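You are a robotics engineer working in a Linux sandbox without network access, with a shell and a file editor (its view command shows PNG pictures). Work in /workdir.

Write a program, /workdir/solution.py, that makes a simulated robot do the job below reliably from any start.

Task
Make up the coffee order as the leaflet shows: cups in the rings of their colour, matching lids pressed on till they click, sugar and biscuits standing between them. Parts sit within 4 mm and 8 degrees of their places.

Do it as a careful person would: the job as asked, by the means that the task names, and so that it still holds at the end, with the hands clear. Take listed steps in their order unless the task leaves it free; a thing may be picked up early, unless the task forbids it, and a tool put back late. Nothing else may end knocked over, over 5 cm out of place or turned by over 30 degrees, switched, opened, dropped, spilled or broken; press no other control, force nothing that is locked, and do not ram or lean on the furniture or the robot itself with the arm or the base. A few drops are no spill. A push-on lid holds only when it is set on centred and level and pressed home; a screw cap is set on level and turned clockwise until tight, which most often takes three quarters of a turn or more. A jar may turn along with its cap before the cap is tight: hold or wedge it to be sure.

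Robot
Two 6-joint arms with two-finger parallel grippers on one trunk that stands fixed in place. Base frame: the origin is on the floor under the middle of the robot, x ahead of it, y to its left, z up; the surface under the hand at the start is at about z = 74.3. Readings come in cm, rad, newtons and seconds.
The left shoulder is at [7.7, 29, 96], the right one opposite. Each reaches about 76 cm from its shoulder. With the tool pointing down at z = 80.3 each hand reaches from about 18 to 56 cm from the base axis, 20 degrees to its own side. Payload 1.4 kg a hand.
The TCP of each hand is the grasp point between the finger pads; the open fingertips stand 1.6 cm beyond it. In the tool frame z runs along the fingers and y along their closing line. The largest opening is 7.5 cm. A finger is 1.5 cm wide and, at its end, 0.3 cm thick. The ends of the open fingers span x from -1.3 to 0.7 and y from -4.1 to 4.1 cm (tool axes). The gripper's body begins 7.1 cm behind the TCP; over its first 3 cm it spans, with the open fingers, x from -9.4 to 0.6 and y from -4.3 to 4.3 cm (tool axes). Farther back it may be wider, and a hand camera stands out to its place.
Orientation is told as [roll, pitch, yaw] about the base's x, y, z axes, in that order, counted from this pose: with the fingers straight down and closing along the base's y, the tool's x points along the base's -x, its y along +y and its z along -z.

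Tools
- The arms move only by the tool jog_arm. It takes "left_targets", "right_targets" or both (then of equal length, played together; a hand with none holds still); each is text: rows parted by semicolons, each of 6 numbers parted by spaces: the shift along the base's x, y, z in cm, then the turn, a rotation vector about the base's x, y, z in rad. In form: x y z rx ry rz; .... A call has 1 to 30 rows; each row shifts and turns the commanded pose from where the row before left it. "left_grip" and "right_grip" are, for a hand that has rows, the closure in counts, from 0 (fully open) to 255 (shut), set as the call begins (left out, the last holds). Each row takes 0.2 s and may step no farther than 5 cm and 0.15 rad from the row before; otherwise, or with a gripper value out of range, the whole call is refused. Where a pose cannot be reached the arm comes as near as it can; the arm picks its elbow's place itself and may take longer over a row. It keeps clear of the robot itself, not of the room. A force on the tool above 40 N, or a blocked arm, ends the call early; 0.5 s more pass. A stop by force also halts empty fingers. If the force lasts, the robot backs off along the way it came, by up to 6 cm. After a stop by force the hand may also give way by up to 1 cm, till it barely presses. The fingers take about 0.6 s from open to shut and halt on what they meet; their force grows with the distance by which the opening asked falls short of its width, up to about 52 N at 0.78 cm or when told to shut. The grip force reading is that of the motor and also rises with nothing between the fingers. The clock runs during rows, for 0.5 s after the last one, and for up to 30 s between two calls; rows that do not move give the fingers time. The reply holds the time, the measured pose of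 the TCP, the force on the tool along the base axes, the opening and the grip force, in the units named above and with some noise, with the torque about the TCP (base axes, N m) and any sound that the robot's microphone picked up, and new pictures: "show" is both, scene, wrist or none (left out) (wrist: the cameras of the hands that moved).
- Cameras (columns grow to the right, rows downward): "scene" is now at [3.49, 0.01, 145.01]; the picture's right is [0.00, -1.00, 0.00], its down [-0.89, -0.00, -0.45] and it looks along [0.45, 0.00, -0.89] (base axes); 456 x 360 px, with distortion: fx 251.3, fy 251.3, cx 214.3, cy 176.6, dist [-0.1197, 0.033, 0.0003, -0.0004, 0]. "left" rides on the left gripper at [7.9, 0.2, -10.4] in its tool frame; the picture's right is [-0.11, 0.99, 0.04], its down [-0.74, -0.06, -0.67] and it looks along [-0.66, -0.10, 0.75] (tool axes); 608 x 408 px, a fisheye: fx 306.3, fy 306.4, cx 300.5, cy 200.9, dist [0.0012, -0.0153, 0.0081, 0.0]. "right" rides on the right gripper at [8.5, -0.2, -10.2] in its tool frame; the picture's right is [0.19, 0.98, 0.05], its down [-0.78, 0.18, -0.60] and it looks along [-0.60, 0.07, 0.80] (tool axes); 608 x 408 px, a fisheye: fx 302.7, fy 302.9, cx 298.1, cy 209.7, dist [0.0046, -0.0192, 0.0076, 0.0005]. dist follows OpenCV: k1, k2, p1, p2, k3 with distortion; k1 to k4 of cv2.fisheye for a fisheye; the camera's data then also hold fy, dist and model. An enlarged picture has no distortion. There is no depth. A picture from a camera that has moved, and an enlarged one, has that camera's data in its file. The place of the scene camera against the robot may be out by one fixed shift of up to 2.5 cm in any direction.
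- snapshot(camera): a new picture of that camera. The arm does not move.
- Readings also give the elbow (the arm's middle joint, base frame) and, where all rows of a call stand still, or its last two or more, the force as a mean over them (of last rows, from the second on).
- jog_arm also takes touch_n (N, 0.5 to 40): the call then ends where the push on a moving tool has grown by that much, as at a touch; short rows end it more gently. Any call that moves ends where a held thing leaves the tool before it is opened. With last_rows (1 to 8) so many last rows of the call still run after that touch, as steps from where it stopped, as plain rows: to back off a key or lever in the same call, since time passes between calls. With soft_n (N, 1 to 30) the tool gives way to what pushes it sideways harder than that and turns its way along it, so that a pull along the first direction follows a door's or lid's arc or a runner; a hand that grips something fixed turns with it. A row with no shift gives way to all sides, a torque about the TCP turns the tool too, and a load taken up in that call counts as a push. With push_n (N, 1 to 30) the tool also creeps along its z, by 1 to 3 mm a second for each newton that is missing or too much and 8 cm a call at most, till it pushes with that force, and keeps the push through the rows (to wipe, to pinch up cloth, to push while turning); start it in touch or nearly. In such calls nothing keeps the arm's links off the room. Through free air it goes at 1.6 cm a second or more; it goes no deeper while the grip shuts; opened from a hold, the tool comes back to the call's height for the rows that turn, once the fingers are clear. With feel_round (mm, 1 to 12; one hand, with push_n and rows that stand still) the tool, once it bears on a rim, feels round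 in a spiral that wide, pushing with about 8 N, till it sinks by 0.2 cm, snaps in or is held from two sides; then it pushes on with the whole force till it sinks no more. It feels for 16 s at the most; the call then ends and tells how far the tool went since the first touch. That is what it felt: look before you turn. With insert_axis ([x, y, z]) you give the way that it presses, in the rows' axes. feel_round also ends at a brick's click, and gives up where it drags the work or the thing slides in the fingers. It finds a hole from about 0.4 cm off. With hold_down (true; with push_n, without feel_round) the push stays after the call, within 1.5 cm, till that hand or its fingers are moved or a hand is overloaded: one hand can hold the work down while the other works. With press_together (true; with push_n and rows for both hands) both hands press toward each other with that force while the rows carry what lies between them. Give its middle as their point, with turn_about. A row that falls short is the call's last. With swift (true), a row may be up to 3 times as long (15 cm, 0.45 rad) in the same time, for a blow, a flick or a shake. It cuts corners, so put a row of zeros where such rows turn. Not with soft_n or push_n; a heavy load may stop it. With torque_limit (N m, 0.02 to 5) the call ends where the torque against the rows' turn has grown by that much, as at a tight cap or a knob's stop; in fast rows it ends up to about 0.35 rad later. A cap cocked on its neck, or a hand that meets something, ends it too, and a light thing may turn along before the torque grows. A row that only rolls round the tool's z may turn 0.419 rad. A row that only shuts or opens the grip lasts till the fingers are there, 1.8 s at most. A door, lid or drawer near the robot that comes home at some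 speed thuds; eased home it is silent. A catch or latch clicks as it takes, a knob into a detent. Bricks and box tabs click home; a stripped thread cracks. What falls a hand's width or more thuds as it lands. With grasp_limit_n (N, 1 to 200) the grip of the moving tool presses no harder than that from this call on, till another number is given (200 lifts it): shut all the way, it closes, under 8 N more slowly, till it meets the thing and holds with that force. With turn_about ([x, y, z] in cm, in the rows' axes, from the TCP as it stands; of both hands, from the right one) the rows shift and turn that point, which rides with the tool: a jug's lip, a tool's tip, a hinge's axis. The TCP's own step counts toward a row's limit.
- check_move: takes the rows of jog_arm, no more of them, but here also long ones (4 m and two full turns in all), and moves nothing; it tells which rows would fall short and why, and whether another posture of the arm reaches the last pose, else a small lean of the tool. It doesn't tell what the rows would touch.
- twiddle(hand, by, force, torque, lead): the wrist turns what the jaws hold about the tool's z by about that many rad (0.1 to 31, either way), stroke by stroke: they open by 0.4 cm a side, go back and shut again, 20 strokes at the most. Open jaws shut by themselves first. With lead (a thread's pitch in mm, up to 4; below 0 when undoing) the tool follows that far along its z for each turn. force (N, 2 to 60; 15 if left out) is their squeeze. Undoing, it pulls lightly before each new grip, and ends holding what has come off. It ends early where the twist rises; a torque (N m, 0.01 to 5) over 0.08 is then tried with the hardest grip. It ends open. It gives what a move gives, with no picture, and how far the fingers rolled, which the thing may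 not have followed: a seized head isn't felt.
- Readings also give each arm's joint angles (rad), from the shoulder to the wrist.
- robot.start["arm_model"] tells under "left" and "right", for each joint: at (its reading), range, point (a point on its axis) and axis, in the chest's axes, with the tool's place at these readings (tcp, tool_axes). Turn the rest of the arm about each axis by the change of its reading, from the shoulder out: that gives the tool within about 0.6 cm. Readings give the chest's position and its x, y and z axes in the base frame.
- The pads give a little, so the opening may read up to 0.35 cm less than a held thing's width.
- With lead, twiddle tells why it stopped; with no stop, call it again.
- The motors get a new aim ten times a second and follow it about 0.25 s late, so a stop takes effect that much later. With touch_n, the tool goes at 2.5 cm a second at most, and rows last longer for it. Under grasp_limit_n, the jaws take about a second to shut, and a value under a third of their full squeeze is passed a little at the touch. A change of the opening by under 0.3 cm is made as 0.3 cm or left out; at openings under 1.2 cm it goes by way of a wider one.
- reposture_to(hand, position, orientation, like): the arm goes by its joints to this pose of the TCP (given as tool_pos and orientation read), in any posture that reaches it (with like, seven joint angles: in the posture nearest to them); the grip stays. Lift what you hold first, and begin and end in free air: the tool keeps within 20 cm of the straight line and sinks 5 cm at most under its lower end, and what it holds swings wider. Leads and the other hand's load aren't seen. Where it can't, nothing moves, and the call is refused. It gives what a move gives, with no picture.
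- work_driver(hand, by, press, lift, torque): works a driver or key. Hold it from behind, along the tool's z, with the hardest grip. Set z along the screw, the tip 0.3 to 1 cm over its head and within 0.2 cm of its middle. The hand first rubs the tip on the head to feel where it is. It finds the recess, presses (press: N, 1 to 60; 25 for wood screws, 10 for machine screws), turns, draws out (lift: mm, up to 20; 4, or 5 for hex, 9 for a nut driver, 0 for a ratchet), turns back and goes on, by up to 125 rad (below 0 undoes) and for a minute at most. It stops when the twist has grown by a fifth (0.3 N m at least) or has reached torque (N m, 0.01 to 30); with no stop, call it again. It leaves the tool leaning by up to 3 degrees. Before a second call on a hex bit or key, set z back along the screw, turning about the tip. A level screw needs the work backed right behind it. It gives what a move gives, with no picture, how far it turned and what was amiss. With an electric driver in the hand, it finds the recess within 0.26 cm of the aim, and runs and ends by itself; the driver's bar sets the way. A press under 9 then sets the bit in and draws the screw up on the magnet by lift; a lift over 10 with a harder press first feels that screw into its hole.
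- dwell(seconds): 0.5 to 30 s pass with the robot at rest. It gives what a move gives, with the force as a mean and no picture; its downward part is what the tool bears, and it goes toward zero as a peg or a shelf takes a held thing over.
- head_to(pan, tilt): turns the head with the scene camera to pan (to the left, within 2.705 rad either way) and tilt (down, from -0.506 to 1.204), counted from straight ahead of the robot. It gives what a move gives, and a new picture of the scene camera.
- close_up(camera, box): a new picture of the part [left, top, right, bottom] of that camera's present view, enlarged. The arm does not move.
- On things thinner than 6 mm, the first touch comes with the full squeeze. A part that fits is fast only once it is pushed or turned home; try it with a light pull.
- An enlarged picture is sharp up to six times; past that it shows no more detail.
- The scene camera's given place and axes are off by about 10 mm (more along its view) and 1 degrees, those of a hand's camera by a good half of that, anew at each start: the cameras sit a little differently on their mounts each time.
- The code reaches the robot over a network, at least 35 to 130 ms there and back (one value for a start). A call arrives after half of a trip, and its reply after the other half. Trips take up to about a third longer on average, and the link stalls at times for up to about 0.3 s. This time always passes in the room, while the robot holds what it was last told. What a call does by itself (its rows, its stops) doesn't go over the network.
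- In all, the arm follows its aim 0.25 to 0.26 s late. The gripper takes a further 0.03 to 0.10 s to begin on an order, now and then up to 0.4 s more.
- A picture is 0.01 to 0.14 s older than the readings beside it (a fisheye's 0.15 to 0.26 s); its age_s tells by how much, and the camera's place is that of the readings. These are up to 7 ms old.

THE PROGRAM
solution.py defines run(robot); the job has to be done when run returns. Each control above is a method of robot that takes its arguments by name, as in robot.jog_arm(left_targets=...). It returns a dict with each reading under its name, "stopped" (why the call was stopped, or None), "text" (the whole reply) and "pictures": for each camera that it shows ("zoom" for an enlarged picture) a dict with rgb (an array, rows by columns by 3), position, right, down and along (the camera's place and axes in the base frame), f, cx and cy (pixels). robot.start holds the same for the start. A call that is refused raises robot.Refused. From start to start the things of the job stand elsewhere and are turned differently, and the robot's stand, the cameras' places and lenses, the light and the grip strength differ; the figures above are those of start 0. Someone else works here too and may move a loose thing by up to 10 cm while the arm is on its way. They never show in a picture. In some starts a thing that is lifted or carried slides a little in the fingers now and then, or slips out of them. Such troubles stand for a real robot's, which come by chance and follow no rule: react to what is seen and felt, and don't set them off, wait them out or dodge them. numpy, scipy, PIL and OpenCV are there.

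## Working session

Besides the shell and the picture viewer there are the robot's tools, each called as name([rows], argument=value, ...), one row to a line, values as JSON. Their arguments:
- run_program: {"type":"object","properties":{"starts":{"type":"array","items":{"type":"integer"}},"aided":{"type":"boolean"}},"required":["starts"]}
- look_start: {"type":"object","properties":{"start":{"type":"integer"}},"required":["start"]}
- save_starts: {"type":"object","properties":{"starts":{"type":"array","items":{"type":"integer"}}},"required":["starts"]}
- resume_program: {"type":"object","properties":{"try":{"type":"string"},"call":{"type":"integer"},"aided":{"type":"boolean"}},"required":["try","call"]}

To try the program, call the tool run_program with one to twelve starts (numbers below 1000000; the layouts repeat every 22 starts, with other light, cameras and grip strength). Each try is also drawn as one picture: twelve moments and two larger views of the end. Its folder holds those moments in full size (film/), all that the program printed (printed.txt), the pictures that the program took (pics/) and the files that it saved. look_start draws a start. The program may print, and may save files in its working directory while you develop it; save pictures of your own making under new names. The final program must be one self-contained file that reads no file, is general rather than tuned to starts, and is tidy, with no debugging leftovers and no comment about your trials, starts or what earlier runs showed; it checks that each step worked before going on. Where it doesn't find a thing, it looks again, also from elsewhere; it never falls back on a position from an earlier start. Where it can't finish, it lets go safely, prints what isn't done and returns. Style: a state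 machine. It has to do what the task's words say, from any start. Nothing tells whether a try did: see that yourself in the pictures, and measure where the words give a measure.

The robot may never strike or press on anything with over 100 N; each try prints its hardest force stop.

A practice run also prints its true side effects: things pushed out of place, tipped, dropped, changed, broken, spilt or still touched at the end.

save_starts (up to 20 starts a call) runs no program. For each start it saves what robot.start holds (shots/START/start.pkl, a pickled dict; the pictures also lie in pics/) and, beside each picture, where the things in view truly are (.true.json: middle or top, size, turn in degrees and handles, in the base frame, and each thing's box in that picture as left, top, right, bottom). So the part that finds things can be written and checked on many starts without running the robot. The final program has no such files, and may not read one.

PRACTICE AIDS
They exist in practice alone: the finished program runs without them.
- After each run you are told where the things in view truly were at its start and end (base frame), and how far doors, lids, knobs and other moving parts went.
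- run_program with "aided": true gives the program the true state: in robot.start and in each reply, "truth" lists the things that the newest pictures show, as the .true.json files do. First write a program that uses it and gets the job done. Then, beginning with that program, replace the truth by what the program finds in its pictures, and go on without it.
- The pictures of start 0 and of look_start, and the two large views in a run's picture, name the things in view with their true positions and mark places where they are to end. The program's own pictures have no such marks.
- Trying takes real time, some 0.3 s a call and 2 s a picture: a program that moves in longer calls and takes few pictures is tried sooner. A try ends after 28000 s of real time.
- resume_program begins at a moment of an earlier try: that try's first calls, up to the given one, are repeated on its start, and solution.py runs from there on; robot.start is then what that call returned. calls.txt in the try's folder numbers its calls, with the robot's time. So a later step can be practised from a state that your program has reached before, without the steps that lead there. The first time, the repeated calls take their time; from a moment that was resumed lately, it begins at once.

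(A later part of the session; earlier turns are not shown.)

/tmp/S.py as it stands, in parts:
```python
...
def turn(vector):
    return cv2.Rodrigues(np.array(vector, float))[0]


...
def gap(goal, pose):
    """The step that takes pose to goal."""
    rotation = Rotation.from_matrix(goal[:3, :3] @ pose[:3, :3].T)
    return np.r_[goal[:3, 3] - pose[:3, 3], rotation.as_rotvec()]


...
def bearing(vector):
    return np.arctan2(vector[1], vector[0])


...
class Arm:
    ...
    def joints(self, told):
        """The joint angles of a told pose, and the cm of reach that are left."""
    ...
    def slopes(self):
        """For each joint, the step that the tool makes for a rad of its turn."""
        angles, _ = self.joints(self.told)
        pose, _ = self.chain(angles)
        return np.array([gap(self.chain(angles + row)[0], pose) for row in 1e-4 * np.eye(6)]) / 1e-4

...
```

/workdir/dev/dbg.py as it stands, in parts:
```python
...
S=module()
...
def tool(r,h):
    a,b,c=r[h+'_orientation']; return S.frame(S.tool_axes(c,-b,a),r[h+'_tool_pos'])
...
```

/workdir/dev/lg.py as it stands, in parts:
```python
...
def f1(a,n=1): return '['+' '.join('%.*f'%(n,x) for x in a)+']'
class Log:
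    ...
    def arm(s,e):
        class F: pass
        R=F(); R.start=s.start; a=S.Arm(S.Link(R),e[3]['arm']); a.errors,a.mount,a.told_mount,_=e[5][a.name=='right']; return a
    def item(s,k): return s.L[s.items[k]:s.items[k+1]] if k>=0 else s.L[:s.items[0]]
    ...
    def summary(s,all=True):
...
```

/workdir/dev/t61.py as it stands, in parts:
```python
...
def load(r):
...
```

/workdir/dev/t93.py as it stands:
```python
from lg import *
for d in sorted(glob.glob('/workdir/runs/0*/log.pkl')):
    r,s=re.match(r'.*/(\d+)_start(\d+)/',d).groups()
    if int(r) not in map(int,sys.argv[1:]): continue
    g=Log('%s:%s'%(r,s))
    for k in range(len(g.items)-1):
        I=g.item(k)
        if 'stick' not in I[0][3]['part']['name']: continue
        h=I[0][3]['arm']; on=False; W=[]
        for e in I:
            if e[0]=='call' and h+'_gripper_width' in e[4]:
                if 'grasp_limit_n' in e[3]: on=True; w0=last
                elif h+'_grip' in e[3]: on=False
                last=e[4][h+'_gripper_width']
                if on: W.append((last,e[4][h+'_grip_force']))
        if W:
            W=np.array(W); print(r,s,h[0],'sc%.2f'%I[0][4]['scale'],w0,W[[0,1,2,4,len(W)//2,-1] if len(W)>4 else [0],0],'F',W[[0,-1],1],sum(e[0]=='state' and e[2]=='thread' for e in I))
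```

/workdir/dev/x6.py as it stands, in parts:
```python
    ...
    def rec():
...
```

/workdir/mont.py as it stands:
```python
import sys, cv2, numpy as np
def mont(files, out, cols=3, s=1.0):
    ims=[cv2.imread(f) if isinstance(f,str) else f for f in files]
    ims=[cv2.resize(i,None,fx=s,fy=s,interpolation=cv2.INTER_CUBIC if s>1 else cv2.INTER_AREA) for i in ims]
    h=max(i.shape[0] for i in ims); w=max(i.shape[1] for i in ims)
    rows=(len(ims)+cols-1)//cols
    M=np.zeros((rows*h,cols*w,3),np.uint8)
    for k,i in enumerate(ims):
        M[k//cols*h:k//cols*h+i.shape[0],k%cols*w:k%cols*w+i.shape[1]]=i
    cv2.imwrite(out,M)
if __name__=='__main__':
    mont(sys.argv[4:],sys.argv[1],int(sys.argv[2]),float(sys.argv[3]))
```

run_program(starts=[12,14,16,95,200,223], aided=true)

```text
start 12: the program ran to its end; ended at 664 s after 772 calls; force stops 0; side effects: none; picture: runs/027_start12/film.png
truly, at the start (base frame, cm): cup carrier middle [40.5, 2.5, 76.0], turned 57.0 degrees; black piccolo cup middle [30.6, 23.6, 77.5], turned -98.0 degrees; black piccolo cup middle [45.7, 20.4, 77.5], turned -109.0 degrees; white piccolo cup middle [36.3, -20.7, 77.5], turned -114.0 degrees; white piccolo cup middle [46.9, -24.1, 77.5], turned -80.0 degrees; wrapped biscuit middle [61.5, 25.6, 78.6], turned 83.0 degrees; sugar stick middle [62.2, 31.5, 78.8]; wrapped biscuit middle [58.0, -25.8, 78.6], turned 83.0 degrees; sugar stick middle [57.2, -31.7, 78.8]; black piccolo lid middle [35.7, 35.4, 75.3], turned -106.0 degrees; black piccolo lid middle [51.7, 31.6, 75.3], turned -46.0 degrees; white piccolo lid middle [29.1, -33.9, 75.3], turned 36.0 degrees; white piccolo lid middle [47.9, -36.8, 75.3], turned 47.0 degrees; sugar caddy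 middle [57.6, -28.5, 75.8], turned -97.0 degrees
truly, at the end (base frame, cm): cup carrier middle [40.5, 2.5, 76.0], turned 57.0 degrees; black piccolo cup middle [30.6, 23.6, 77.5], turned -98.0 degrees; black piccolo cup middle [45.7, 20.4, 77.5], turned -109.0 degrees; white piccolo cup middle [36.3, -20.7, 77.5], turned -114.0 degrees; white piccolo cup middle [46.9, -24.1, 77.5], turned -80.0 degrees; wrapped biscuit middle [61.5, 25.6, 78.6], turned 83.0 degrees; sugar stick middle [62.2, 31.5, 78.8]; wrapped biscuit middle [58.0, -25.8, 78.6], turned 83.0 degrees; sugar stick middle [32.6, 17.9, 75.0]; black piccolo lid middle [35.7, 35.4, 75.3], turned -106.0 degrees; black piccolo lid middle [51.7, 31.6, 75.3], turned -46.0 degrees; white piccolo lid middle [29.1, -33.9, 75.3], turned 36.0 degrees; white piccolo lid middle [47.9, -36.8, 75.3], turned 47.0 degrees
Not done: white cup, black cup, white cup, black cup, white lid, black lid, white lid, black lid, sugar stick, sugar stick, biscuit, biscuit
calls 772 views 464 real 1675 cpu 94

start 14: the program ran to its end; ended at 928 s after 1252 calls; force stops 0; side effects: none; picture: runs/027_start14/film.png
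truly, at the start (base frame, cm): cup carrier middle [45.2, 10.0, 76.3], turned -165.0 degrees; black piccolo cup middle [31.8, 27.2, 77.9], turned 35.0 degrees; black piccolo cup middle [43.6, 25.9, 77.9], turned -68.0 degrees; white piccolo cup middle [39.3, -14.6, 77.9], turned -61.0 degrees; white piccolo cup middle [54.5, -4.4, 77.9], turned -70.0 degrees; wrapped biscuit middle [55.3, 32.4, 79.1], turned 107.0 degrees; sugar stick middle [53.5, 38.3, 79.2]; wrapped biscuit middle [70.0, -13.4, 79.1], turned 95.0 degrees; sugar stick middle [70.5, -19.6, 79.2]; black piccolo lid middle [28.0, 36.5, 75.5], turned -2.0 degrees; black piccolo lid middle [40.8, 40.2, 75.5], turned -11.0 degrees; white piccolo lid middle [37.1, -27.7, 75.5], turned -12.0 degrees; white piccolo lid middle [52.1, -15.2, 75.5], turned 77.0 degrees; sugar caddy middle [54.5, 35.2, 76.1], turned -73.0 degrees; leaflet middle [73.0, 16.9, 87.7], turned -86.0 degrees
truly, at the end (base frame, cm): cup carrier middle [45.2, 10.0, 76.3], turned -165.0 degrees; black piccolo cup middle [31.8, 27.2, 77.9], turned 35.0 degrees; black piccolo cup middle [43.6, 25.9, 77.9], turned -68.0 degrees; white piccolo cup middle [39.3, -14.6, 77.9], turned -61.0 degrees; white piccolo cup middle [54.5, -4.4, 77.9], turned -70.0 degrees; wrapped biscuit middle [55.3, 32.4, 79.1], turned 107.0 degrees; sugar stick middle [44.7, 11.9, 78.8]; wrapped biscuit middle [70.0, -13.4, 79.1], turned 95.0 degrees; sugar stick middle [46.0, 8.0, 78.8]; black piccolo lid middle [28.0, 36.5, 75.5], turned -2.0 degrees; black piccolo lid middle [40.8, 40.2, 75.5], turned -11.0 degrees; white piccolo lid middle [37.1, -27.7, 75.5], turned -12.0 degrees; white piccolo lid middle [52.1, -15.2, 75.5], turned 77.0 degrees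; sugar caddy middle [54.5, 35.2, 76.1], turned -73.0 degrees
truly, parts that move: label print key slides from 0 (shut) to 3 (open) mm: -0 at the start, -0 to -0 on the way, -0 at the end
Not done: white cup, black cup, white cup, black cup, white lid, black lid, white lid, black lid, biscuit, biscuit
calls 1252 views 777 real 2560 cpu 93

start 16: the program ran to its end; ended at 650 s after 711 calls; force stops 0; side effects: none; picture: runs/027_start16/film.png
truly, at the start (base frame, cm): cup carrier middle [42.4, 4.1, 75.8], turned -7.0 degrees; black piccolo cup middle [36.7, 21.8, 77.5], turned 67.0 degrees; black piccolo cup middle [49.0, 22.2, 77.5], turned -57.0 degrees; white piccolo cup middle [35.9, -16.9, 77.5], turned -133.0 degrees; white piccolo cup middle [47.5, -19.0, 77.5], turned 152.0 degrees; wrapped biscuit middle [59.0, 24.2, 78.7], turned 89.0 degrees; sugar stick middle [59.1, 30.6, 78.8]; wrapped biscuit middle [58.1, -16.5, 78.7], turned 78.0 degrees; sugar stick middle [56.7, -22.7, 78.8]; black piccolo lid middle [34.0, 33.6, 75.1], turned -91.0 degrees; black piccolo lid middle [44.9, 37.1, 75.1], turned -42.0 degrees; white piccolo lid middle [36.5, -33.2, 75.1], turned 85.0 degrees; white piccolo lid middle [47.8, -37.7, 75.1], turned 74.0 degrees; sugar caddy middle [57.5, -19.4, 75.6], turned -102.0 degrees; sugar caddy middle [59.1, 27.2, 75.6], turned -91.0 degrees
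truly, at the end (base frame, cm): cup carrier middle [42.4, 4.1, 75.8], turned -7.0 degrees; black piccolo cup middle [36.7, 21.8, 77.5], turned 67.0 degrees; black piccolo cup middle [49.0, 22.2, 77.5], turned -57.0 degrees; white piccolo cup middle [35.9, -16.9, 77.5], turned -133.0 degrees; white piccolo cup middle [47.5, -19.0, 77.5], turned 152.0 degrees; wrapped biscuit middle [59.0, 24.2, 78.7], turned 89.0 degrees; sugar stick middle [59.1, 30.6, 78.8]; wrapped biscuit middle [58.1, -16.5, 78.7], turned 78.0 degrees; sugar stick middle [42.4, 2.2, 78.3]; black piccolo lid middle [34.0, 33.6, 75.1], turned -91.0 degrees; black piccolo lid middle [44.9, 37.1, 75.1], turned -42.0 degrees; white piccolo lid middle [36.5, -33.2, 75.1], turned 85.0 degrees; white piccolo lid middle [47.8, -37.7, 75.1], turned 74.0 degrees
Not done: white cup, black cup, white cup, black cup, white lid, black lid, white lid, black lid, sugar stick, sugar stick, biscuit, biscuit
calls 711 views 439 real 1657 cpu 80

start 95: the program ran to its end; ended at 820 s after 1011 calls; force stops 0; side effects: none; picture: runs/027_start95/film.png
truly, at the start (base frame, cm): cup carrier middle [33.3, 4.8, 75.2], turned -177.0 degrees; black piccolo cup middle [21.8, 23.5, 76.8], turned -96.0 degrees; black piccolo cup middle [36.4, 20.4, 76.8], turned -83.0 degrees; white piccolo cup middle [29.4, -17.5, 76.8], turned -80.0 degrees; white piccolo cup middle [37.9, -16.8, 76.8], turned -120.0 degrees; wrapped biscuit middle [52.6, 25.4, 77.9], turned 76.0 degrees; sugar stick middle [54.0, 31.2, 78.0]; wrapped biscuit middle [47.4, -26.0, 77.9], turned 75.0 degrees; sugar stick middle [45.9, -31.8, 78.0]; black piccolo lid middle [31.6, 36.1, 74.5], turned -142.0 degrees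; black piccolo lid middle [44.2, 33.3, 74.5], turned -65.0 degrees; white piccolo lid middle [26.0, -31.3, 74.5], turned -13.0 degrees; white piccolo lid middle [34.9, -34.8, 74.5], turned 41.0 degrees; sugar caddy middle [53.3, 28.1, 75.0], turned -104.0 degrees; leaflet middle [66.2, 0.4, 87.9], turned -100.0 degrees; sugar caddy middle [46.7, -28.7, 75.0], turned -105.0 degrees
truly, at the end (base frame, cm): cup carrier middle [33.3, 4.8, 75.2], turned -177.0 degrees; black piccolo cup middle [21.8, 23.5, 76.8], turned -96.0 degrees; black piccolo cup middle [36.4, 20.4, 76.8], turned -83.0 degrees; white piccolo cup middle [29.4, -17.5, 76.8], turned -80.0 degrees; white piccolo cup middle [37.9, -16.8, 76.8], turned -120.0 degrees; wrapped biscuit middle [52.6, 25.4, 77.9], turned 76.0 degrees; sugar stick middle [33.2, 2.7, 77.6]; wrapped biscuit middle [47.4, -26.0, 77.9], turned 75.0 degrees; sugar stick middle [38.4, -23.0, 74.4]; black piccolo lid middle [31.6, 36.1, 74.5], turned -142.0 degrees; black piccolo lid middle [44.2, 33.3, 74.5], turned -65.0 degrees; white piccolo lid middle [26.0, -31.3, 74.5], turned -13.0 degrees; white piccolo lid middle [34.9, -34.8, 74.5], turned 41.0 degrees; sugar caddy middle [46.7, -28.7, 75.0], turned -105.0 degrees
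Not done: white cup, black cup, white cup, black cup, white lid, black lid, white lid, black lid, sugar stick, biscuit, biscuit
calls 1011 views 601 real 2225 cpu 86

start 200: the program ran to its end; ended at 953 s after 1173 calls; force stops 0; side effects: none; picture: runs/027_start200/film.png
truly, at the start (base frame, cm): cup carrier middle [41.7, 6.3, 74.6], turned 90.0 degrees; black piccolo cup middle [30.7, 27.8, 76.1], turned 67.0 degrees; black piccolo cup middle [45.8, 25.5, 76.1], turned -69.0 degrees; white piccolo cup middle [40.6, -13.7, 76.1], turned -80.0 degrees; white piccolo cup middle [49.0, -13.6, 76.1], turned -92.0 degrees; wrapped biscuit middle [58.5, 28.5, 77.1], turned 115.0 degrees; sugar stick middle [56.2, 33.6, 77.2]; wrapped biscuit middle [63.5, -13.1, 77.1], turned 88.0 degrees; sugar stick middle [63.3, -18.7, 77.2]; black piccolo lid middle [33.1, 39.9, 74.0], turned -65.0 degrees; black piccolo lid middle [51.1, 45.0, 74.0], turned -62.0 degrees; white piccolo lid middle [40.9, -24.9, 74.0], turned -52.0 degrees; white piccolo lid middle [55.6, -27.4, 74.0], turned 100.0 degrees; sugar caddy middle [57.4, 30.9, 74.4], turned -65.0 degrees; leaflet middle [76.5, 6.4, 85.8], turned -84.0 degrees
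truly, at the end (base frame, cm): cup carrier middle [41.3, 6.5, 74.6], turned 90.0 degrees; black piccolo cup middle [30.7, 27.8, 76.1], turned 67.0 degrees; black piccolo cup middle [45.8, 25.5, 76.1], turned -69.0 degrees; white piccolo cup middle [40.6, -13.7, 76.1], turned -80.0 degrees; white piccolo cup middle [49.0, -13.6, 76.1], turned -92.0 degrees; wrapped biscuit middle [58.5, 28.5, 77.1], turned 115.0 degrees; sugar stick middle [43.3, 6.7, 76.6]; wrapped biscuit middle [63.5, -13.1, 77.1], turned 88.0 degrees; sugar stick middle [63.3, -18.7, 77.2]; black piccolo lid middle [33.1, 39.9, 74.0], turned -65.0 degrees; black piccolo lid middle [51.1, 45.0, 74.0], turned -62.0 degrees; white piccolo lid middle [40.9, -24.9, 74.0], turned -52.0 degrees; white piccolo lid middle [55.6, -27.4, 74.0], turned 100.0 degrees
Not done: white cup, black cup, white cup, black cup, white lid, black lid, white lid, black lid, sugar stick, biscuit, biscuit
calls 1173 views 727 real 2538 cpu 101

start 223: the program ran to its end; ended at 895 s after 1161 calls; force stops 0; side effects: none; picture: runs/027_start223/film.png
truly, at the start (base frame, cm): cup carrier middle [42.6, 0.1, 75.3], turned -175.0 degrees; black piccolo cup middle [36.1, 23.3, 76.8], turned -85.0 degrees; black piccolo cup middle [59.6, 15.6, 76.8], turned -60.0 degrees; white piccolo cup middle [31.6, -16.5, 76.8], turned -106.0 degrees; white piccolo cup middle [43.8, -19.2, 76.8], turned -37.0 degrees; wrapped biscuit middle [64.9, 26.1, 77.9], turned 86.0 degrees; sugar stick middle [65.1, 31.8, 78.0]; wrapped biscuit middle [66.2, -17.5, 77.9], turned 66.0 degrees; sugar stick middle [63.8, -22.7, 78.0]; black piccolo lid middle [41.4, 37.2, 74.6], turned 138.0 degrees; black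 piccolo lid middle [50.1, 27.3, 74.6], turned -92.0 degrees; white piccolo lid middle [39.4, -34.4, 74.6], turned -22.0 degrees; white piccolo lid middle [56.0, -32.3, 74.6], turned 60.0 degrees; sugar caddy middle [65.0, 28.8, 75.1], turned -92.0 degrees
truly, at the end (base frame, cm): cup carrier middle [42.6, 0.1, 75.3], turned -175.0 degrees; black piccolo cup middle [36.1, 23.3, 76.8], turned -85.0 degrees; black piccolo cup middle [59.6, 15.6, 76.8], turned -60.0 degrees; white piccolo cup middle [31.6, -16.5, 76.8], turned -106.0 degrees; white piccolo cup middle [43.8, -19.2, 76.8], turned -37.0 degrees; wrapped biscuit middle [64.9, 26.1, 77.9], turned 86.0 degrees; sugar stick middle [42.7, -1.9, 77.8]; wrapped biscuit middle [66.2, -17.5, 77.9], turned 66.0 degrees; sugar stick middle [42.6, 2.1, 77.6]; black piccolo lid middle [41.4, 37.2, 74.6], turned 138.0 degrees; black piccolo lid middle [50.1, 27.3, 74.6], turned -92.0 degrees; white piccolo lid middle [39.4, -34.4, 74.6], turned -22.0 degrees; white piccolo lid middle [56.0, -32.3, 74.6], turned 60.0 degrees
Not done: white cup, black cup, white cup, black cup, white lid, black lid, white lid, black lid, biscuit, biscuit
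calls 1161 views 725 real 2476 cpu 89
```

```bash
cd /workdir/dev; export OMP_NUM_THREADS=1; python3 t93.py 27; cat > t94.py <<'E'
from lg import *
T=[]
for d in sorted(glob.glob('/workdir/runs/027*/log.pkl')):
    r,s=re.match(r'.*/(\d+)_start(\d+)/',d).groups(); g=Log('%s:%s'%(r,s)); print(s); g.summary()
    for k in range(len(g.items)-1):
        for e in g.item(k):
            if e[0]=='trial':
                for st in e[4]: st['pics']=[g.V[i][1] for i in st['views']]
                T.append(dict(id='%s#%d'%(s,k),stride=e[1],off=e[2],ang=e[3],steps=e[4],state=g.item(k)[0]))
pickle.dump(T,open('/tmp/tri.pkl','wb'))
E
python3 t94.py | cut -c1-200; cat > t95.py <<'E'
from lg import *
T=pickle.load(open('/tmp/tri.pkl','rb'))
for i,t in enumerate(T):
    s=t['steps']; ov=np.array([x['over'] for x in s]); seen=np.array([x['seen'] for x in s]); lag=np.array([x['lag'][2] for x in s])
    R=S.turn(-S.bearing(s[0]['tool'][:3,2])*S.UP); seen=seen@R.T
    at=lambda h:np.array([np.interp(-h,-ov,seen[:,j]) for j in (0,1)])
    tf=np.array([x['truth'][0]-x['over'] if x['truth'] else np.nan for x in s])
    print(i,t['id'],'w%.2f'%s[0]['width'],t['off'],f1(100*at(0),0),'|%.0f|'%(100*S.norm(at(0))),'lag',' '.join('%.0f'%(100*np.interp(d,-ov,lag,right=np.nan)) for d in(0,.2,.4,.7,1)).replace(' nan',''),'end%.1f'%ov[-1],'tf %.1f %.1f'%(np.nanmean(tf[ov>.2]),tf[-1]))
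E
python3 t95.py
```

```text
027 12 r sc0.98 2.71 [0.89 0.89 0.89 0.89 0.89 0.89] F [1.5 2. ] 0
027 12 r sc0.98 2.68 [0.81 0.81 0.81 0.81 0.81 0.81] F [2.5 2.1] 0
027 14 l sc1.03 2.81 [1.22 1.22 1.22 0.87 0.87 0.87] F [1.2 3. ] 0
027 14 r sc1.03 2.81 [0.84 0.84 0.84 0.84 0.84 0.84] F [1.6 1.9] 0
027 16 r sc1.05 2.78 [0.81 0.81 0.81 0.81 0.81 0.81] F [2.9 2.4] 0
027 200 l sc0.92 2.6 [1.02 1.02 1.02 1.02 1.02 1.02] F [1.1 0.8] 0
027 200 l sc0.92 0.68 [0.68 0.68 0.68 0.68 0.68 0.68] F [3.5 3.6] 0
027 223 l sc0.95 2.64 [0.59 0.59 0.59 0.61 0.61 0.61] F [3.2 1.2] 0
027 223 r sc0.95 2.72 [1.12 1.12 1.12 0.68 0.68 0.68] F [0.9 2.6] 0
027 95 l sc1.00 0.72 [0.72 0.72 0.72 0.72 0.72 0.72] F [2.6 2.4] 0
027 95 r sc1.00 2.75 [1.26 1.26 1.26 1.26 0.94 0.93] F [0.8 1.3] 0
12
#0 c40 sugar stick r m2.0 t0 l20>20 agcmAAmAmAmAmAmAAmAmAmAmAmAmAIRCt   <m0.97 t11 [39 4 78] T[39 4 78]>
#1 c728 sugar stick r m1.9 t11 l13>24 agcmAIRt   <m0.81 t90 [33 19 75] T[33 18 75]>
14
#0 c45 sugar stick l m2.0 t0 l20>20 agcmAAmAmAmAmAmAmAmAmAIRC  
#1 c627 sugar stick r m0.6 t0 l54>54 agcmAmAmAmAmAmAmAmAmAAIRC  
16
#0 c42 sugar stick r m1.8 t0 l20>20 agcmAmAmAmAmAmAmAmAmAAmAIRCtso   <m0.99 t7 [42 2 78] T[42 2 78]>
200
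#0 c42 sugar stick l m1.9 t0 l20>20 agcmAmAAmAmAmAmAmAAmAmAIRCt   <m0.93 t6 [40 7 77] T[40 6 77]>
#1 c614 sugar stick l m2.0 t6 l14>20 agcmAAmAmAmAmAmAmAmAmAIRC [(626, '3 (left hand): the held thing left the tool; ')] 
223
#0 c40 sugar stick l m1.4 t0 l34>34 agcmAmAmAmAmAmAmAmAmAIRC  
#1 c575 sugar stick r m1.3 t0 l38>38 agccmAmAmAmAmAmAmAmAmAmAIRC [(591, '15 (right hand): the held thing left the tool')] 
95
#0 c45 sugar stick l m2.0 t0 l20>20 agcmAmAmAAmAmAmAmAmAmAIRC [(57, '4 (left hand): the held thing left the tool; ')] 
#1 c576 sugar stick r m2.0 t0 l20>20 agcmAmAmAmAAAAmAAAAAAAAAPcmAIRt   <m0.80 t90 [39 -23 75] T[38 -23 74]>
0 12#0 w0.89 0 [24 1] |24| lag -17 -13 6 15 end-1.0 tf nan nan
1 12#0 w0.89 0 [1 -0] |1| lag 6 7 10 38 end-0.8 tf nan nan
2 12#0 w0.89 0.07 [26 -0] |26| lag -3 5 17 end-0.6 tf nan nan
3 12#0 w0.89 0 [-1 1] |1| lag -4 -3 end-0.3 tf nan nan
4 12#0 w0.89 0.1 [-9 8] |12| lag -10 3 3 end-0.7 tf nan nan
5 12#0 w0.89 0.13 [25 8] |26| lag 2 -2 -5 end-0.6 tf nan nan
6 12#0 w0.89 0 [-13 -2] |13| lag 16 -3 -13 -4 8 end-1.2 tf nan nan
7 12#0 w0.89 0.17 [3 -6] |7| lag 18 21 end-0.4 tf nan nan
8 12#0 w0.89 0 [-2 -2] |2| lag 14 11 end-0.4 tf nan nan
9 12#0 w0.89 0 [-9 1] |9| lag -5 0 5 52 end-0.8 tf nan nan
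10 12#0 w0.89 0 [-7 -1] |7| lag 3 8 1 15 end-0.8 tf nan nan
11 14#0 w0.87 0 [2 3] |4| lag 2 2 5 2 5 end-1.1 tf nan nan
12 14#0 w0.87 0 [6 -2] |6| lag 4 0 3 3 3 end-1.3 tf nan nan
13 14#0 w0.87 0.07 [-2 -7] |7| lag 3 2 2 0 2 end-1.5 tf nan nan
14 14#0 w0.87 0 [-2 -1] |3| lag 4 4 3 3 4 end-1.2 tf nan nan
15 14#0 w0.87 0.1 [-8 -6] |10| lag 4 3 3 -2 1 end-1.1 tf nan nan
16 14#0 w0.87 0.13 [-3 -12] |13| lag 6 4 4 9 7 end-1.4 tf nan nan
17 14#0 w0.87 0 [-0 2] |2| lag 3 0 1 4 3 end-1.3 tf nan nan
18 14#0 w0.87 0.17 [-4 -14] |14| lag 8 9 10 16 21 end-1.4 tf nan nan
19 14#0 w0.87 0 [-4 3] |5| lag 4 3 3 2 3 end-1.2 tf nan nan
20 14#1 w0.84 0 [-2 -4] |4| lag 0 -1 0 0 0 end-1.1 tf nan nan
21 14#1 w0.84 0 [-5 -1] |5| lag 0 0 3 0 0 end-1.3 tf nan nan
22 14#1 w0.84 0.07 [6 1] |6| lag 5 10 18 28 end-0.7 tf nan nan
23 14#1 w0.84 0 [4 2] |4| lag -2 -0 0 3 1 end-1.4 tf nan nan
24 14#1 w0.84 0.1 [-5 -10] |11| lag -3 0 -1 0 0 end-1.4 tf nan nan
25 14#1 w0.84 0.13 [-9 2] |10| lag 0 0 0 0 0 end-1.3 tf nan nan
26 14#1 w0.84 0 [9 4] |10| lag 5 12 16 23 6 end-1.9 tf nan nan
27 14#1 w0.84 0.17 [-0 11] |11| lag 7 13 56 end-0.4 tf nan nan
28 14#1 w0.84 0 [-0 -2] |2| lag 0 0 0 3 1 end-1.2 tf nan nan
29 16#0 w0.81 0 [-13 2] |13| lag -14 -6 -4 -6 1 end-1.5 tf nan nan
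30 16#0 w0.81 0 [1 2] |3| lag -4 -6 0 -2 7 end-1.3 tf nan nan
31 16#0 w0.81 0.07 [-1 -6] |6| lag 10 13 3 17 3 end-1.3 tf nan nan
32 16#0 w0.81 0 [-8 2] |9| lag -12 3 3 -9 3 end-1.5 tf nan nan
33 16#0 w0.81 0.1 [4 0] |4| lag 7 9 16 50 end-0.8 tf nan nan
34 16#0 w0.81 0.13 [11 -4] |12| lag -9 14 8 end-0.7 tf nan nan
35 16#0 w0.81 0 [34 1] |34| lag -0 -3 15 22 end-0.9 tf nan nan
36 16#0 w0.81 0.17 [24 -19] |31| lag 17 18 10 17 27 end-1.0 tf nan nan
37 16#0 w0.81 0 [-8 -1] |8| lag 6 9 13 end-0.6 tf nan nan
38 16#0 w0.81 0 [4 0] |4| lag -18 -18 -18 -8 -10 end-1.2 tf nan nan
39 200#0 w1.02 0 [1 -2] |2| lag -3 -6 -3 -3 -6 end-1.2 tf nan nan
40 200#0 w1.02 0 [-5 -1] |5| lag -11 -6 -0 -5 -4 end-1.1 tf nan nan
41 200#0 w1.02 0.07 [14 1] |14| lag -4 1 15 9 4 end-1.4 tf nan nan
42 200#0 w1.02 0 [-1 3] |3| lag -9 -8 -3 -4 -6 end-1.2 tf nan nan
43 200#0 w1.02 0.1 [-4 -7] |8| lag -1 -5 -4 -11 -4 end-1.1 tf nan nan
44 200#0 w1.02 0.13 [-11 -13] |17| lag -9 -9 -9 -10 -7 end-1.5 tf nan nan
45 200#0 w1.02 0 [-0 -1] |1| lag -6 -7 -9 -7 -6 end-1.2 tf nan nan
46 200#0 w1.02 0.17 [-25 11] |28| lag -4 0 2 18 end-0.9 tf nan nan
47 200#0 w1.02 0 [4 -4] |5| lag -5 -4 -6 -2 -6 end-1.2 tf nan nan
48 200#1 w0.68 0 [0 -6] |6| lag -2 -4 end-0.4 tf nan nan
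49 200#1 w0.68 0 [-9 -3] |10| lag 1 -6 4 13 end-0.9 tf nan nan
50 200#1 w0.68 0.07 [4 3] |5| lag -5 14 end-0.4 tf nan nan
51 200#1 w0.68 0 [-1 -9] |9| lag -3 -3 28 end-0.4 tf nan nan
52 200#1 w0.68 0.1 [10 -7] |12| lag -3 -0 33 end-0.4 tf nan nan
53 200#1 w0.68 0.13 [-13 -11] |18| lag 0 2 3 12 15 end-1.2 tf nan nan
54 200#1 w0.66 0 [-4 1] |4| lag 0 2 3 31 end-0.8 tf nan nan
55 200#1 w0.66 0.17 [10 16] |19| lag -3 12 end-0.3 tf nan nan
56 200#1 w0.66 0 [-4 -3] |5| lag -3 -3 -9 -3 -4 end-1.3 tf nan nan
57 223#0 w0.61 0 [3 0] |3| lag -0 -3 -1 0 -2 end-1.2 tf nan nan
58 223#0 w0.61 0 [1 -1] |2| lag 3 0 1 2 1 end-1.2 tf nan nan
59 223#0 w0.61 0.07 [-5 -11] |12| lag 3 6 1 2 5 end-1.2 tf nan nan
60 223#0 w0.61 0 [-6 1] |6| lag 0 0 0 1 2 end-1.2 tf nan nan
61 223#0 w0.61 0.1 [-4 -6] |7| lag 1 3 3 6 4 end-1.1 tf nan nan
62 223#0 w0.61 0.13 [2 13] |13| lag 6 3 3 3 6 end-1.3 tf nan nan
63 223#0 w0.61 0 [5 3] |6| lag 12 6 4 5 2 end-1.2 tf nan nan
64 223#0 w0.61 0.17 [-3 -15] |15| lag 0 -3 1 3 3 end-1.4 tf nan nan
65 223#0 w0.61 0 [1 -3] |3| lag 3 2 1 2 0 end-1.5 tf nan nan
66 223#1 w0.68 0 [5 1] |5| lag -9 0 7 -9 5 end-1.2 tf nan nan
67 223#1 w0.68 0 [8 -4] |9| lag 0 8 10 42 end-0.8 tf nan nan
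68 223#1 w0.68 0.07 [-13 -8] |15| lag 7 28 end-0.2 tf nan nan
69 223#1 w0.68 0 [-0 -1] |1| lag -15 -9 end-0.3 tf nan nan
70 223#1 w0.68 0.1 [-2 7] |7| lag -14 -12 5 -10 3 end-1.4 tf nan nan
71 223#1 w0.68 0.13 [-3 7] |8| lag -12 -3 4 -3 1 end-1.3 tf nan nan
72 223#1 w0.68 0 [-2 -3] |4| lag -10 6 12 67 end-0.7 tf nan nan
73 223#1 w0.68 0.17 [-11 -14] |18| lag 0 0 6 67 end-0.8 tf nan nan
74 223#1 w0.68 0 [-8 3] |8| lag -7 4 11 end-0.6 tf nan nan
75 223#1 w0.68 0 [-10 9] |14| lag 6 8 -5 10 -7 end-1.3 tf nan nan
76 95#0 w0.72 0 [-1 -3] |3| lag 6 0 0 8 4 end-1.3 tf nan nan
77 95#0 w0.72 0 [-4 4] |5| lag -4 -2 -14 -1 -10 end-1.5 tf nan nan
78 95#0 w0.72 0.07 [-9 -2] |9| lag 5 1 1 5 8 end-1.3 tf nan nan
79 95#0 w0.72 0 [16 3] |17| lag 9 16 end-0.3 tf nan nan
80 95#0 w0.72 0.1 [-16 -6] |17| lag 3 2 24 end-0.6 tf nan nan
81 95#0 w0.72 0.13 [-13 -8] |15| lag -5 3 15 45 end-0.8 tf nan nan
82 95#0 w0.72 0 [-2 -4] |4| lag -9 -7 11 -8 -0 end-1.1 tf nan nan
83 95#0 w0.72 0.17 [16 -11] |20| lag -2 0 26 end-0.4 tf nan nan
84 95#0 w0.72 0 [-6 2] |7| lag -9 4 6 6 8 end-1.2 tf nan nan
85 95#1 w1.26 0 [-9 -5] |10| lag 4 8 12 21 46 end-1.2 tf nan nan
86 95#1 w0.94 0 [-7 -2] |7| lag 2 5 5 1 3 end-1.4 tf nan nan
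87 95#1 w0.94 0.07 [-2 0] |2| lag -1 1 5 0 1 end-1.3 tf nan nan
88 95#1 w0.94 0 [68 31] |74| lag -5 -8 -3 6 40 end-1.1 tf nan nan/workdir/dev/t95.py:8: RuntimeWarning: Mean of empty slice
  print(i,t['id'],'w%.2f'%s[0]['width'],t['off'],f1(100*at(0),0),'|%.0f|'%(100*S.norm(at(0))),'lag',' '.join('%.0f'%(100*np.interp(d,-ov,lag,right=np.nan)) for d in(0,.2,.4,.7,1)).replace(' nan',''),'end%.1f'%ov[-1],'tf %.1f %.1f'%(np.nanmean(tf[ov>.2]),tf[-1]))
```

```bash
cd /workdir/dev; export OMP_NUM_THREADS=1; cat > t96.py <<'E'
from lg import *
T=pickle.load(open('/tmp/tri.pkl','rb'))
for i in map(int,sys.argv[1:]):
    t=T[i]; s=t['steps']; R=S.turn(-S.bearing(s[0]['tool'][:3,2])*S.UP); print(i,t['id'],t['stride'])
    g=Log('27:'+t['id'].split('#')[0]); a=g.arm(t['state']); calls={e[1]:e for e in g.L if e[0]=='call'}; q0=None
    for x in s:
        c=calls[x['call']-2]
        if c[2]!='jog_arm': c=calls[x['call']-3]
        rows=np.array([[float(v) for v in q.split()] for q in c[3][a.name+'_targets'].split(';')])
        a.told=x['told']; cmd=rows.sum(0)@S.inv(a.slopes()); q=a.joints(x['told'])[0]
        print('%.2f'%x['over'],'rd',f1(100*(R@x['off'])[:2],0),'seen',f1(100*(R@x['seen'])[:2],0),'m%.2f'%x['found']['match'],'lag',f1(100*np.array(x['lag']),0),'cmd',f1(1000*cmd,0),'got',f1(1000*(q-q0),0) if q0 is not None else ''); q0=q
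E
python3 t96.py 0 30 66; python3 - <<'E'
from lg import *
g=Log('27:12'); print([t for t in g.L[200][4].get('truth',[])][:0]); e=[e for e in g.L if e[0]=='call' and 'truth' in e[4]][60]; print([t for t in e[4]['truth'] if 'stick' in t['name'] or 'carrier' in t['name']])
E
```

```text
0 12#0 0.12
1.26 rd [30 -1] seen [30 -1] m0.90 lag [-3 0 0] cmd [3 19 -15 6 -0 2] got 
0.84 rd [-8 -3] seen [-7 -0] m0.88 lag [3 0 0] cmd [0 -18 25 -20 -0 0] got [-1 -7 29 -19 0 1]
0.94 rd [9 -1] seen [10 0] m0.89 lag [3 3 3] cmd [0 14 -7 -2 -0 0] got [0 1 -5 0 -0 -0]
0.94 rd [2 -3] seen [2 0] m0.89 lag [9 0 0] cmd [-0 -12 14 -6 0 -0] got [-0 0 -1 4 0 -1]
0.70 rd [-5 -1] seen [-3 3] m0.88 lag [3 3 3] cmd [-0 6 4 -4 0 -0] got [0 -0 10 -10 -0 1]
0.42 rd [-11 -6] seen [-12 3] m0.87 lag [6 -9 -9] cmd [-2 7 1 -3 1 -2] got [-1 1 11 -12 -0 -0]
0.54 rd [27 -10] seen [27 4] m0.85 lag [6 -12 -12] cmd [-2 5 -10 -1 1 -1] got [-1 8 -17 5 0 0]
0.20 rd [-28 -13] seen [-26 4] m0.88 lag [0 -21 -21] cmd [-2 -17 23 -10 1 -1] got [-0 -5 21 -5 -0 0]
0.27 rd [-11 -16] seen [-8 4] m0.91 lag [3 -15 -15] cmd [-1 20 -18 11 1 -1] got [-1 2 -6 0 -0 -0]
0.19 rd [37 -20] seen [39 4] m0.89 lag [3 -21 -21] cmd [-1 4 -2 -11 1 -1] got [-1 14 -21 1 0 -0]
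-0.26 rd [-20 -16] seen [2 -3] m0.60 lag [39 -12 -12] cmd [0 -20 28 -12 -0 0] got [1 -3 23 -8 0 0]
-0.47 rd [-23 3] seen [-6 -4] m0.59 lag [9 18 15] cmd [10 18 -15 6 -3 7] got [4 -1 10 -12 -1 3]
-0.35 rd [29 1] seen [16 -1] m0.81 lag [6 18 6] cmd [-3 12 -6 -12 1 -2] got [-1 7 -15 -2 0 -1]
-0.61 rd [3 2] seen [-0 -5] m0.70 lag [12 21 18] cmd [-0 -17 24 -11 0 -0] got [1 -1 11 -5 -0 0]
-0.94 rd [-15 -1] seen [-21 -7] m0.52 lag [6 27 6] cmd [-1 14 8 -12 0 -1] got [-1 -3 19 -16 1 0]
-0.98 rd [30 -1] seen [-2 -8] m0.52 lag [-6 63 60] cmd [1 10 -8 -7 -0 1] got [0 8 -10 -7 -0 -3]
30 16#0 0.22
1.18 rd [17 -1] seen [16 -2] m0.93 lag [0 0 0] cmd [2 24 -17 3 -0 1] got 
0.72 rd [6 2] seen [6 -2] m0.98 lag [69 0 0] cmd [1 -13 20 -20 -0 1] got [1 1 17 -18 0 1]
0.69 rd [0 5] seen [0 -2] m0.97 lag [72 3 3] cmd [0 4 8 -9 -0 0] got [1 1 -1 2 -0 0]
0.43 rd [7 8] seen [8 3] m0.97 lag [66 -6 -6] cmd [0 8 5 -7 -0 0] got [1 -1 13 -17 -0 -0]
0.22 rd [1 3] seen [3 2] m0.98 lag [69 -3 -3] cmd [-2 -1 9 -9 1 -1] got [-1 0 8 -8 0 0]
0.05 rd [-0 -2] seen [2 2] m0.96 lag [-3 -3 -3] cmd [-1 2 6 -8 0 -1] got [-1 -1 8 -9 -0 -0]
-0.21 rd [-4 -9] seen [-3 2] m0.95 lag [-3 -6 -6] cmd [-1 2 6 -8 1 -1] got [-1 3 5 -7 -0 -1]
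-0.34 rd [4 11] seen [3 4] m0.93 lag [-6 6 6] cmd [6 4 1 -6 -1 4] got [4 2 2 -7 0 2]
-0.53 rd [-0 -13] seen [-1 3] m0.94 lag [9 -12 -12] cmd [-10 1 7 -8 3 -7] got [-4 -0 8 -8 0 -4]
-0.94 rd [1 17] seen [0 5] m0.93 lag [3 12 12] cmd [10 5 5 -11 -3 7] got [6 9 1 -8 -1 5]
-1.26 rd [4 -7] seen [1 2] m0.90 lag [-6 -12 -12] cmd [-11 4 8 -12 5 -8] got [-5 2 10 -14 0 -3]
66 223#1 0.22
1.00 rd [13 -7] seen [16 -5] m0.94 lag [0 0 0] cmd [-4 18 -1 -16 2 -3] got 
0.72 rd [-6 2] seen [-2 8] m1.00 lag [-3 -9 -9] cmd [-4 -1 16 -9 3 -3] got [-1 -1 14 -11 -0 -0]
0.51 rd [-6 -2] seen [-3 5] m1.00 lag [0 -12 -12] cmd [-1 7 -1 -5 1 -1] got [-0 3 4 -9 -0 -0]
0.32 rd [-7 -2] seen [-2 3] m1.00 lag [0 -12 -12] cmd [-0 6 0 -6 0 -0] got [-0 4 1 -4 0 -0]
0.08 rd [2 -8] seen [6 1] m0.90 lag [-3 -9 -9] cmd [-0 5 2 -6 0 -0] got [0 8 -2 -6 -0 1]
-0.12 rd [-5 -8] seen [3 -0] m0.94 lag [-6 -9 -9] cmd [-1 3 4 -7 1 -1] got [-1 1 9 -11 0 -1]
-0.30 rd [7 14] seen [-1 3] m1.00 lag [0 12 12] cmd [10 4 4 -8 -5 7] got [5 -1 13 -17 -0 4]
-0.70 rd [-21 -2] seen [-15 2] m0.96 lag [0 -9 -9] cmd [-11 6 -0 -4 6 -8] got [-6 10 -3 3 0 -6]
-0.89 rd [18 -5] seen [7 -4] m0.79 lag [-3 9 9] cmd [11 10 -8 -10 -8 8] got [5 13 -14 -2 -0 4]
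-1.25 rd [-4 -18] seen [-3 -6] m0.74 lag [-3 -3 -3] cmd [-10 3 17 -13 4 -6] got [-5 2 15 -19 -0 -2]
[]
[{'name': 'cup carrier', 'centre': [40.5, 2.5, 76.0], 'size': [24.0, 17.7, 2.9], 'yaw': 57.0, 'tilt': 0, 'foot_top_z': [74.5, 77.4]}, {'name': 'sugar stick', 'centre': [62.2, 31.5, 78.8], 'corners': [[62.0, 32.1, 76.2], [61.9, 31.0, 76.2], [62.5, 30.9, 76.2], [62.6, 32.0, 76.2]], 'top_z': 82.4}, {'name': 'sugar stick', 'centre': [38.7, 3.3, 88.1], 'corners': [[38.4, 3.9, 87.6], [38.2, 2.8, 90.7], [39.0, 2.8, 85.5], [39.1, 3.9, 84.5]], 'top_z': 91.8}]
```

```bash
cd /workdir/dev; export OMP_NUM_THREADS=1; cat > t97.py <<'E'
from lg import *
T=pickle.load(open('/tmp/tri.pkl','rb')); G={}; D=[]
for i,t in enumerate(T):
    s=t['steps']; k=t['id'].split('#')[0]
    if k not in G: G={k:Log('27:'+k)}
    g=G[k]; a=g.arm(t['state']); calls={e[1]:e for e in g.L if e[0]=='call'}; rec=[]
    for x in s:
        c=calls[x['call']-2]
        if c[2]!='jog_arm': c=calls[x['call']-3]
        rows=np.array([[float(v) for v in q.split()] for q in c[3][a.name+'_targets'].split(';')])
        a.told=x['told']; J=a.slopes(); q=a.joints(x['told'])[0]; q1=a.joints(tool(c[4],a.name))[0]
        rec.append(dict(rows=rows@S.inv(J),q=q,q1=q1,t=c[4]['t'],J=J,cart=rows.sum(0),told=x['told'],ja=c[4][a.name+'_joint angles']))
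    D.append((t['id'],rec))
pickle.dump(D,open('/tmp/jog.pkl','wb'))
print(calls[x['call']-2][4]['text'][:900])
E
python3 t97.py; cat > t98.py <<'E'
from dbg import *
D=pickle.load(open('/tmp/jog.pkl','rb'))
print('after-reply creep',1000*np.std([x['q']-x['q1'] for _,r in D for x in r],axis=0))
for j in range(6):
    X=[];Y=[]
    for _,r in D:
        c=np.array([x['rows'].sum(0)[j] for x in r])*1e3; g=np.r_[0,np.diff([x['q'][j] for x in r])]*1e3
        for k in range(4,len(r)): X.append(np.r_[c[k-3:k+1][::-1],g[k-3:k][::-1],1]); Y.append(g[k])
    X=np.array(X);Y=np.array(Y); w=np.linalg.lstsq(X,Y,rcond=None)[0]; print(j,w,'%.1f of %.1f'%((X@w-Y).std(),Y.std()))
for x,y in zip(D[0][1],D[0][1][1:]): print(y['t'],y['cart'][:3],S.gap(y['told'],x['told'])[:3],1000*y['cart'][3:],1000*S.gap(y['told'],x['told'])[3:],1000*(y['q']-y['q1'])[1:4])
E
python3 t98.py
```

```text
t: 685.8
left_tool_pos: [27.46, 26.34, 99.59]
left_orientation: [0.056, -0.473, -1.325]
left_ft_force: [-0.1, -0.8, 0.1]
left_moment: [0.0, 0.0, -0.01]
left_gripper_width: 7.47
left_grip_force: 0.0
left_joint angles: [0.017, -0.34, 0.0, 2.042, 1.248, 1.133, -1.251]
left_elbow: [-0.79, 30.1, 120.91]
right_tool_pos: [33.94, 6.52, 80.4]
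right_orientation: [0.009, 0.108, 0.834]
right_ft_force: [1.2, 2.2, 0.6]
right_moment: [-0.06, 0.02, 0.02]
right_gripper_width: 0.94
right_grip_force: 1.3
right_joint angles: [0.906, 1.353, 0.0, 0.374, 1.524, 1.553, 0.07]
right_elbow: [23.21, -8.2, 101.71]
right hand out of reach, approached as far as the arm can: row 2 (row 2: joint 4 at its end (1 is at the shoulder); short by 0.6 cm and 0.0 rad)
right joints allow a turn about the tool's z of: [1.92, -2.094]
chest position: [-0.0, -0.01, 96.0]
chest axes: [[1.0, 0.0, 0.0], [0.0, 1.0, 0.0], [0.0, 0.0, 1.0]
after-reply creep [0.61 1.76 3.46 2.43 1.28 0.83]
0 [ 0.53  0.22  0.11  0.07 -0.31 -0.12 -0.04 -0.01] 0.9 of 2.8
1 [ 0.25  0.05 -0.13 -0.11  0.12  0.15  0.13  1.58] 3.4 of 4.0
2 [ 0.51 -0.03 -0.19 -0.2  -0.14 -0.06  0.06  3.62] 6.1 of 8.7
3 [ 0.55  0.03 -0.11 -0.32 -0.19  0.04  0.11 -5.65] 5.3 of 6.2
4 [ 0.18  0.08  0.05  0.05 -0.16 -0.09 -0.03  0.05] 0.8 of 0.9
5 [ 0.41  0.1   0.04  0.07 -0.14  0.02 -0.09 -0.03] 1.0 of 1.7
135.6 [-0.08 -0.06  0.2 ] [-0.23 -0.27 -0.43] [ 9.3  -9.1   0.07] [-1.71  2.44 -1.48] [ 0.67 -0.53  0.1 ]
137.2 [ 0.08  0.09 -0.42] [0.08 0.11 0.1 ] [-3.15  3.07  0.02] [ 2.72 -2.96  0.78] [ 0.3  -0.88  0.8 ]
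138.8 [-0.11 -0.11  0.17] [-0.02 -0.05 -0.  ] [ 2.87 -2.8  -0.01] [-2.    2.03  0.13] [ 1.75 -3.45  2.78]
140.4 [-0.05 -0.05 -0.35] [-0.06 -0.03 -0.24] [-3.6   3.53 -0.02] [ 0.39 -0.19 -0.14] [-0.4  -0.3   1.36]
142.1 [ 0.06 -0.1  -0.31] [-0.01 -0.08 -0.29] [-2.82  2.92 -0.67] [ 0.01 -0.26 -0.79] [ 2.72 -3.23  0.98]
143.7 [0.26 0.14 0.05] [0.27 0.22 0.13] [ 4.46 -4.05 -0.46] [ 3.63 -3.52 -0.86] [ 1.11 -2.75  2.04]
145.3 [-0.15 -0.26  0.17] [-0.32 -0.36 -0.34] [ 3.14 -2.53 -0.32] [-7.91  7.6  -0.91] [ 2.01 -3.22  2.58]
146.9 [ 0.08  0.02 -0.44] [0.13 0.08 0.07] [-8.95  9.41 -0.1 ] [ 2.2  -2.43 -0.21] [-1.19  1.58 -1.29]
148.6 [ 0.21  0.18 -0.09] [ 0.35  0.29 -0.07] [ 6.73 -6.01  0.13] [ 3.7  -3.54 -0.59] [ 0.19 -0.76  0.55]
150.2 [-0.26 -0.24  0.17] [-0.38 -0.32 -0.46] [ 2.85 -2.8   0.11] [-8.09  8.23  0.97] [ 1.41 -1.48  0.57]
151.8 [-0.26  0.4  -0.42] [-0.16  0.11 -0.21] [-7.12  5.98  2.37] [ 1.79 -1.27  1.17] [ 1.73 -1.32 -0.06]
153.5 [ 0.32  0.15 -0.33] [0.34 0.3  0.12] [ 4.47 -4.24 -0.86] [ 7.46 -7.17  0.14] [ 0.48 -0.9   0.42]
155.1 [-0.21 -0.21  0.17] [-0.18 -0.14 -0.26] [ 2.88 -2.8  -0.01] [-3.73  3.57  0.24] [ 0.77 -1.16  0.55]
156.7 [-0.06 -0.15 -0.8 ] [-0.1  -0.15 -0.34] [-7.04  7.05 -0.38] [ 0.49  0.31 -0.99] [-0.13  0.37 -0.2 ]
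158.3 [ 0.19  0.26 -0.18] [ 0.28  0.29 -0.04] [ 4.35 -4.19  0.28] [ 6.18 -7.4   2.91] [ 2.88 -4.49  3.06]
```

```bash
cd /workdir/dev; export OMP_NUM_THREADS=1; cat > t98.py <<'E'
from dbg import *
D=pickle.load(open('/tmp/jog.pkl','rb'))
for n in map(int,sys.argv[1:]):
    r=D[n][1]; cum=np.zeros(6); ja0=np.array(r[0]['ja'])[[0,1,3,5,4,6]]
    for x in r[1:]:
        cum+=x['rows'].sum(0); ja=(np.array(x['ja'])[[0,1,3,5,4,6]]-ja0)*1e3
        print(len(x['rows']),'cmd',(1e3*cum[1:4]).round(0),'pic',(1e3*(x['q']-r[0]['q'])[1:4]).round(0),'reply',(1e3*(x['q1']-r[0]['q'])[1:4]).round(0),'ja',ja.round(0)[1:5])
E
python3 t98.py 0 12
```

```text
4 cmd [-18.  25. -20.] pic [ -7.  29. -19.] reply [ -8.  30. -19.] ja [ -6.  28.   0. -20.]
4 cmd [ -5.  18. -22.] pic [ -6.  24. -19.] reply [ -6.  25. -20.] ja [ -6.  22.   0. -20.]
4 cmd [-16.  32. -28.] pic [ -6.  23. -16.] reply [ -7.  27. -18.] ja [ -6.  22.   0. -18.]
4 cmd [-10.  36. -33.] pic [ -6.  33. -26.] reply [ -5.  33. -27.] ja [ -6.  31.   0. -27.]
4 cmd [ -4.  37. -36.] pic [ -5.  43. -37.] reply [ -8.  47. -38.] ja [ -6.  43.   0. -39.]
4 cmd [  1.  26. -37.] pic [  3.  26. -33.] reply [  2.  29. -35.] ja [  3.  26.   0. -35.]
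4 cmd [-16.  50. -47.] pic [ -2.  47. -38.] reply [ -4.  50. -40.] ja [ -2.  45.   0. -39.]
4 cmd [  4.  32. -36.] pic [ -0.  41. -37.] reply [  1.  40. -36.] ja [  1.  38.   0. -37.]
4 cmd [  8.  30. -47.] pic [ 14.  20. -36.] reply [ 14.  21. -36.] ja [ 15.  19.   0. -37.]
4 cmd [-12.  57. -59.] pic [ 11.  43. -44.] reply [  9.  45. -44.] ja [ 10.  42.   0. -44.]
4 cmd [  6.  43. -53.] pic [ 10.  53. -55.] reply [  8.  55. -55.] ja [ 10.  52.   0. -56.]
4 cmd [ 18.  37. -65.] pic [ 17.  38. -57.] reply [ 16.  39. -58.] ja [ 17.  36.   0. -58.]
4 cmd [  1.  61. -76.] pic [ 16.  49. -63.] reply [ 15.  51. -63.] ja [ 17.  48.   0. -63.]
4 cmd [ 15.  68. -88.] pic [ 13.  68. -79.] reply [ 13.  68. -79.] ja [ 14.  66.   0. -81.]
4 cmd [ 25.  60. -95.] pic [ 21.  58. -86.] reply [ 18.  63. -89.] ja [ 21.  57.   0. -88.]
4 cmd [ 1.  9. -9.] pic [  4.  12. -12.] reply [  3.  14. -13.] ja [  2.  13.  -2. -11.]
4 cmd [  7.   9. -15.] pic [  7.  13. -17.] reply [  6.  15. -18.] ja [  7.  13.  -2. -16.]
4 cmd [ 10.  12. -23.] pic [ 12.  12. -22.] reply [ 11.  15. -24.] ja [ 11.  13.  -2. -21.]
4 cmd [ 12.  19. -31.] pic [ 15.  20. -33.] reply [ 14.  22. -36.] ja [ 14.  20.   0. -30.]
4 cmd [ 15.  23. -39.] pic [ 17.  25. -40.] reply [ 17.  26. -41.] ja [ 18.  25.   0. -37.]
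4 cmd [ 20.  25. -46.] pic [ 23.  27. -47.] reply [ 22.  28. -48.] ja [ 23.  26.   0. -46.]
4 cmd [ 25.  32. -58.] pic [ 26.  34. -59.] reply [ 25.  36. -60.] ja [ 26.  32.   0. -56.]
4 cmd [ 31.  38. -70.] pic [ 32.  40. -69.] reply [ 31.  41. -70.] ja [ 31.  39.   0. -67.]
```

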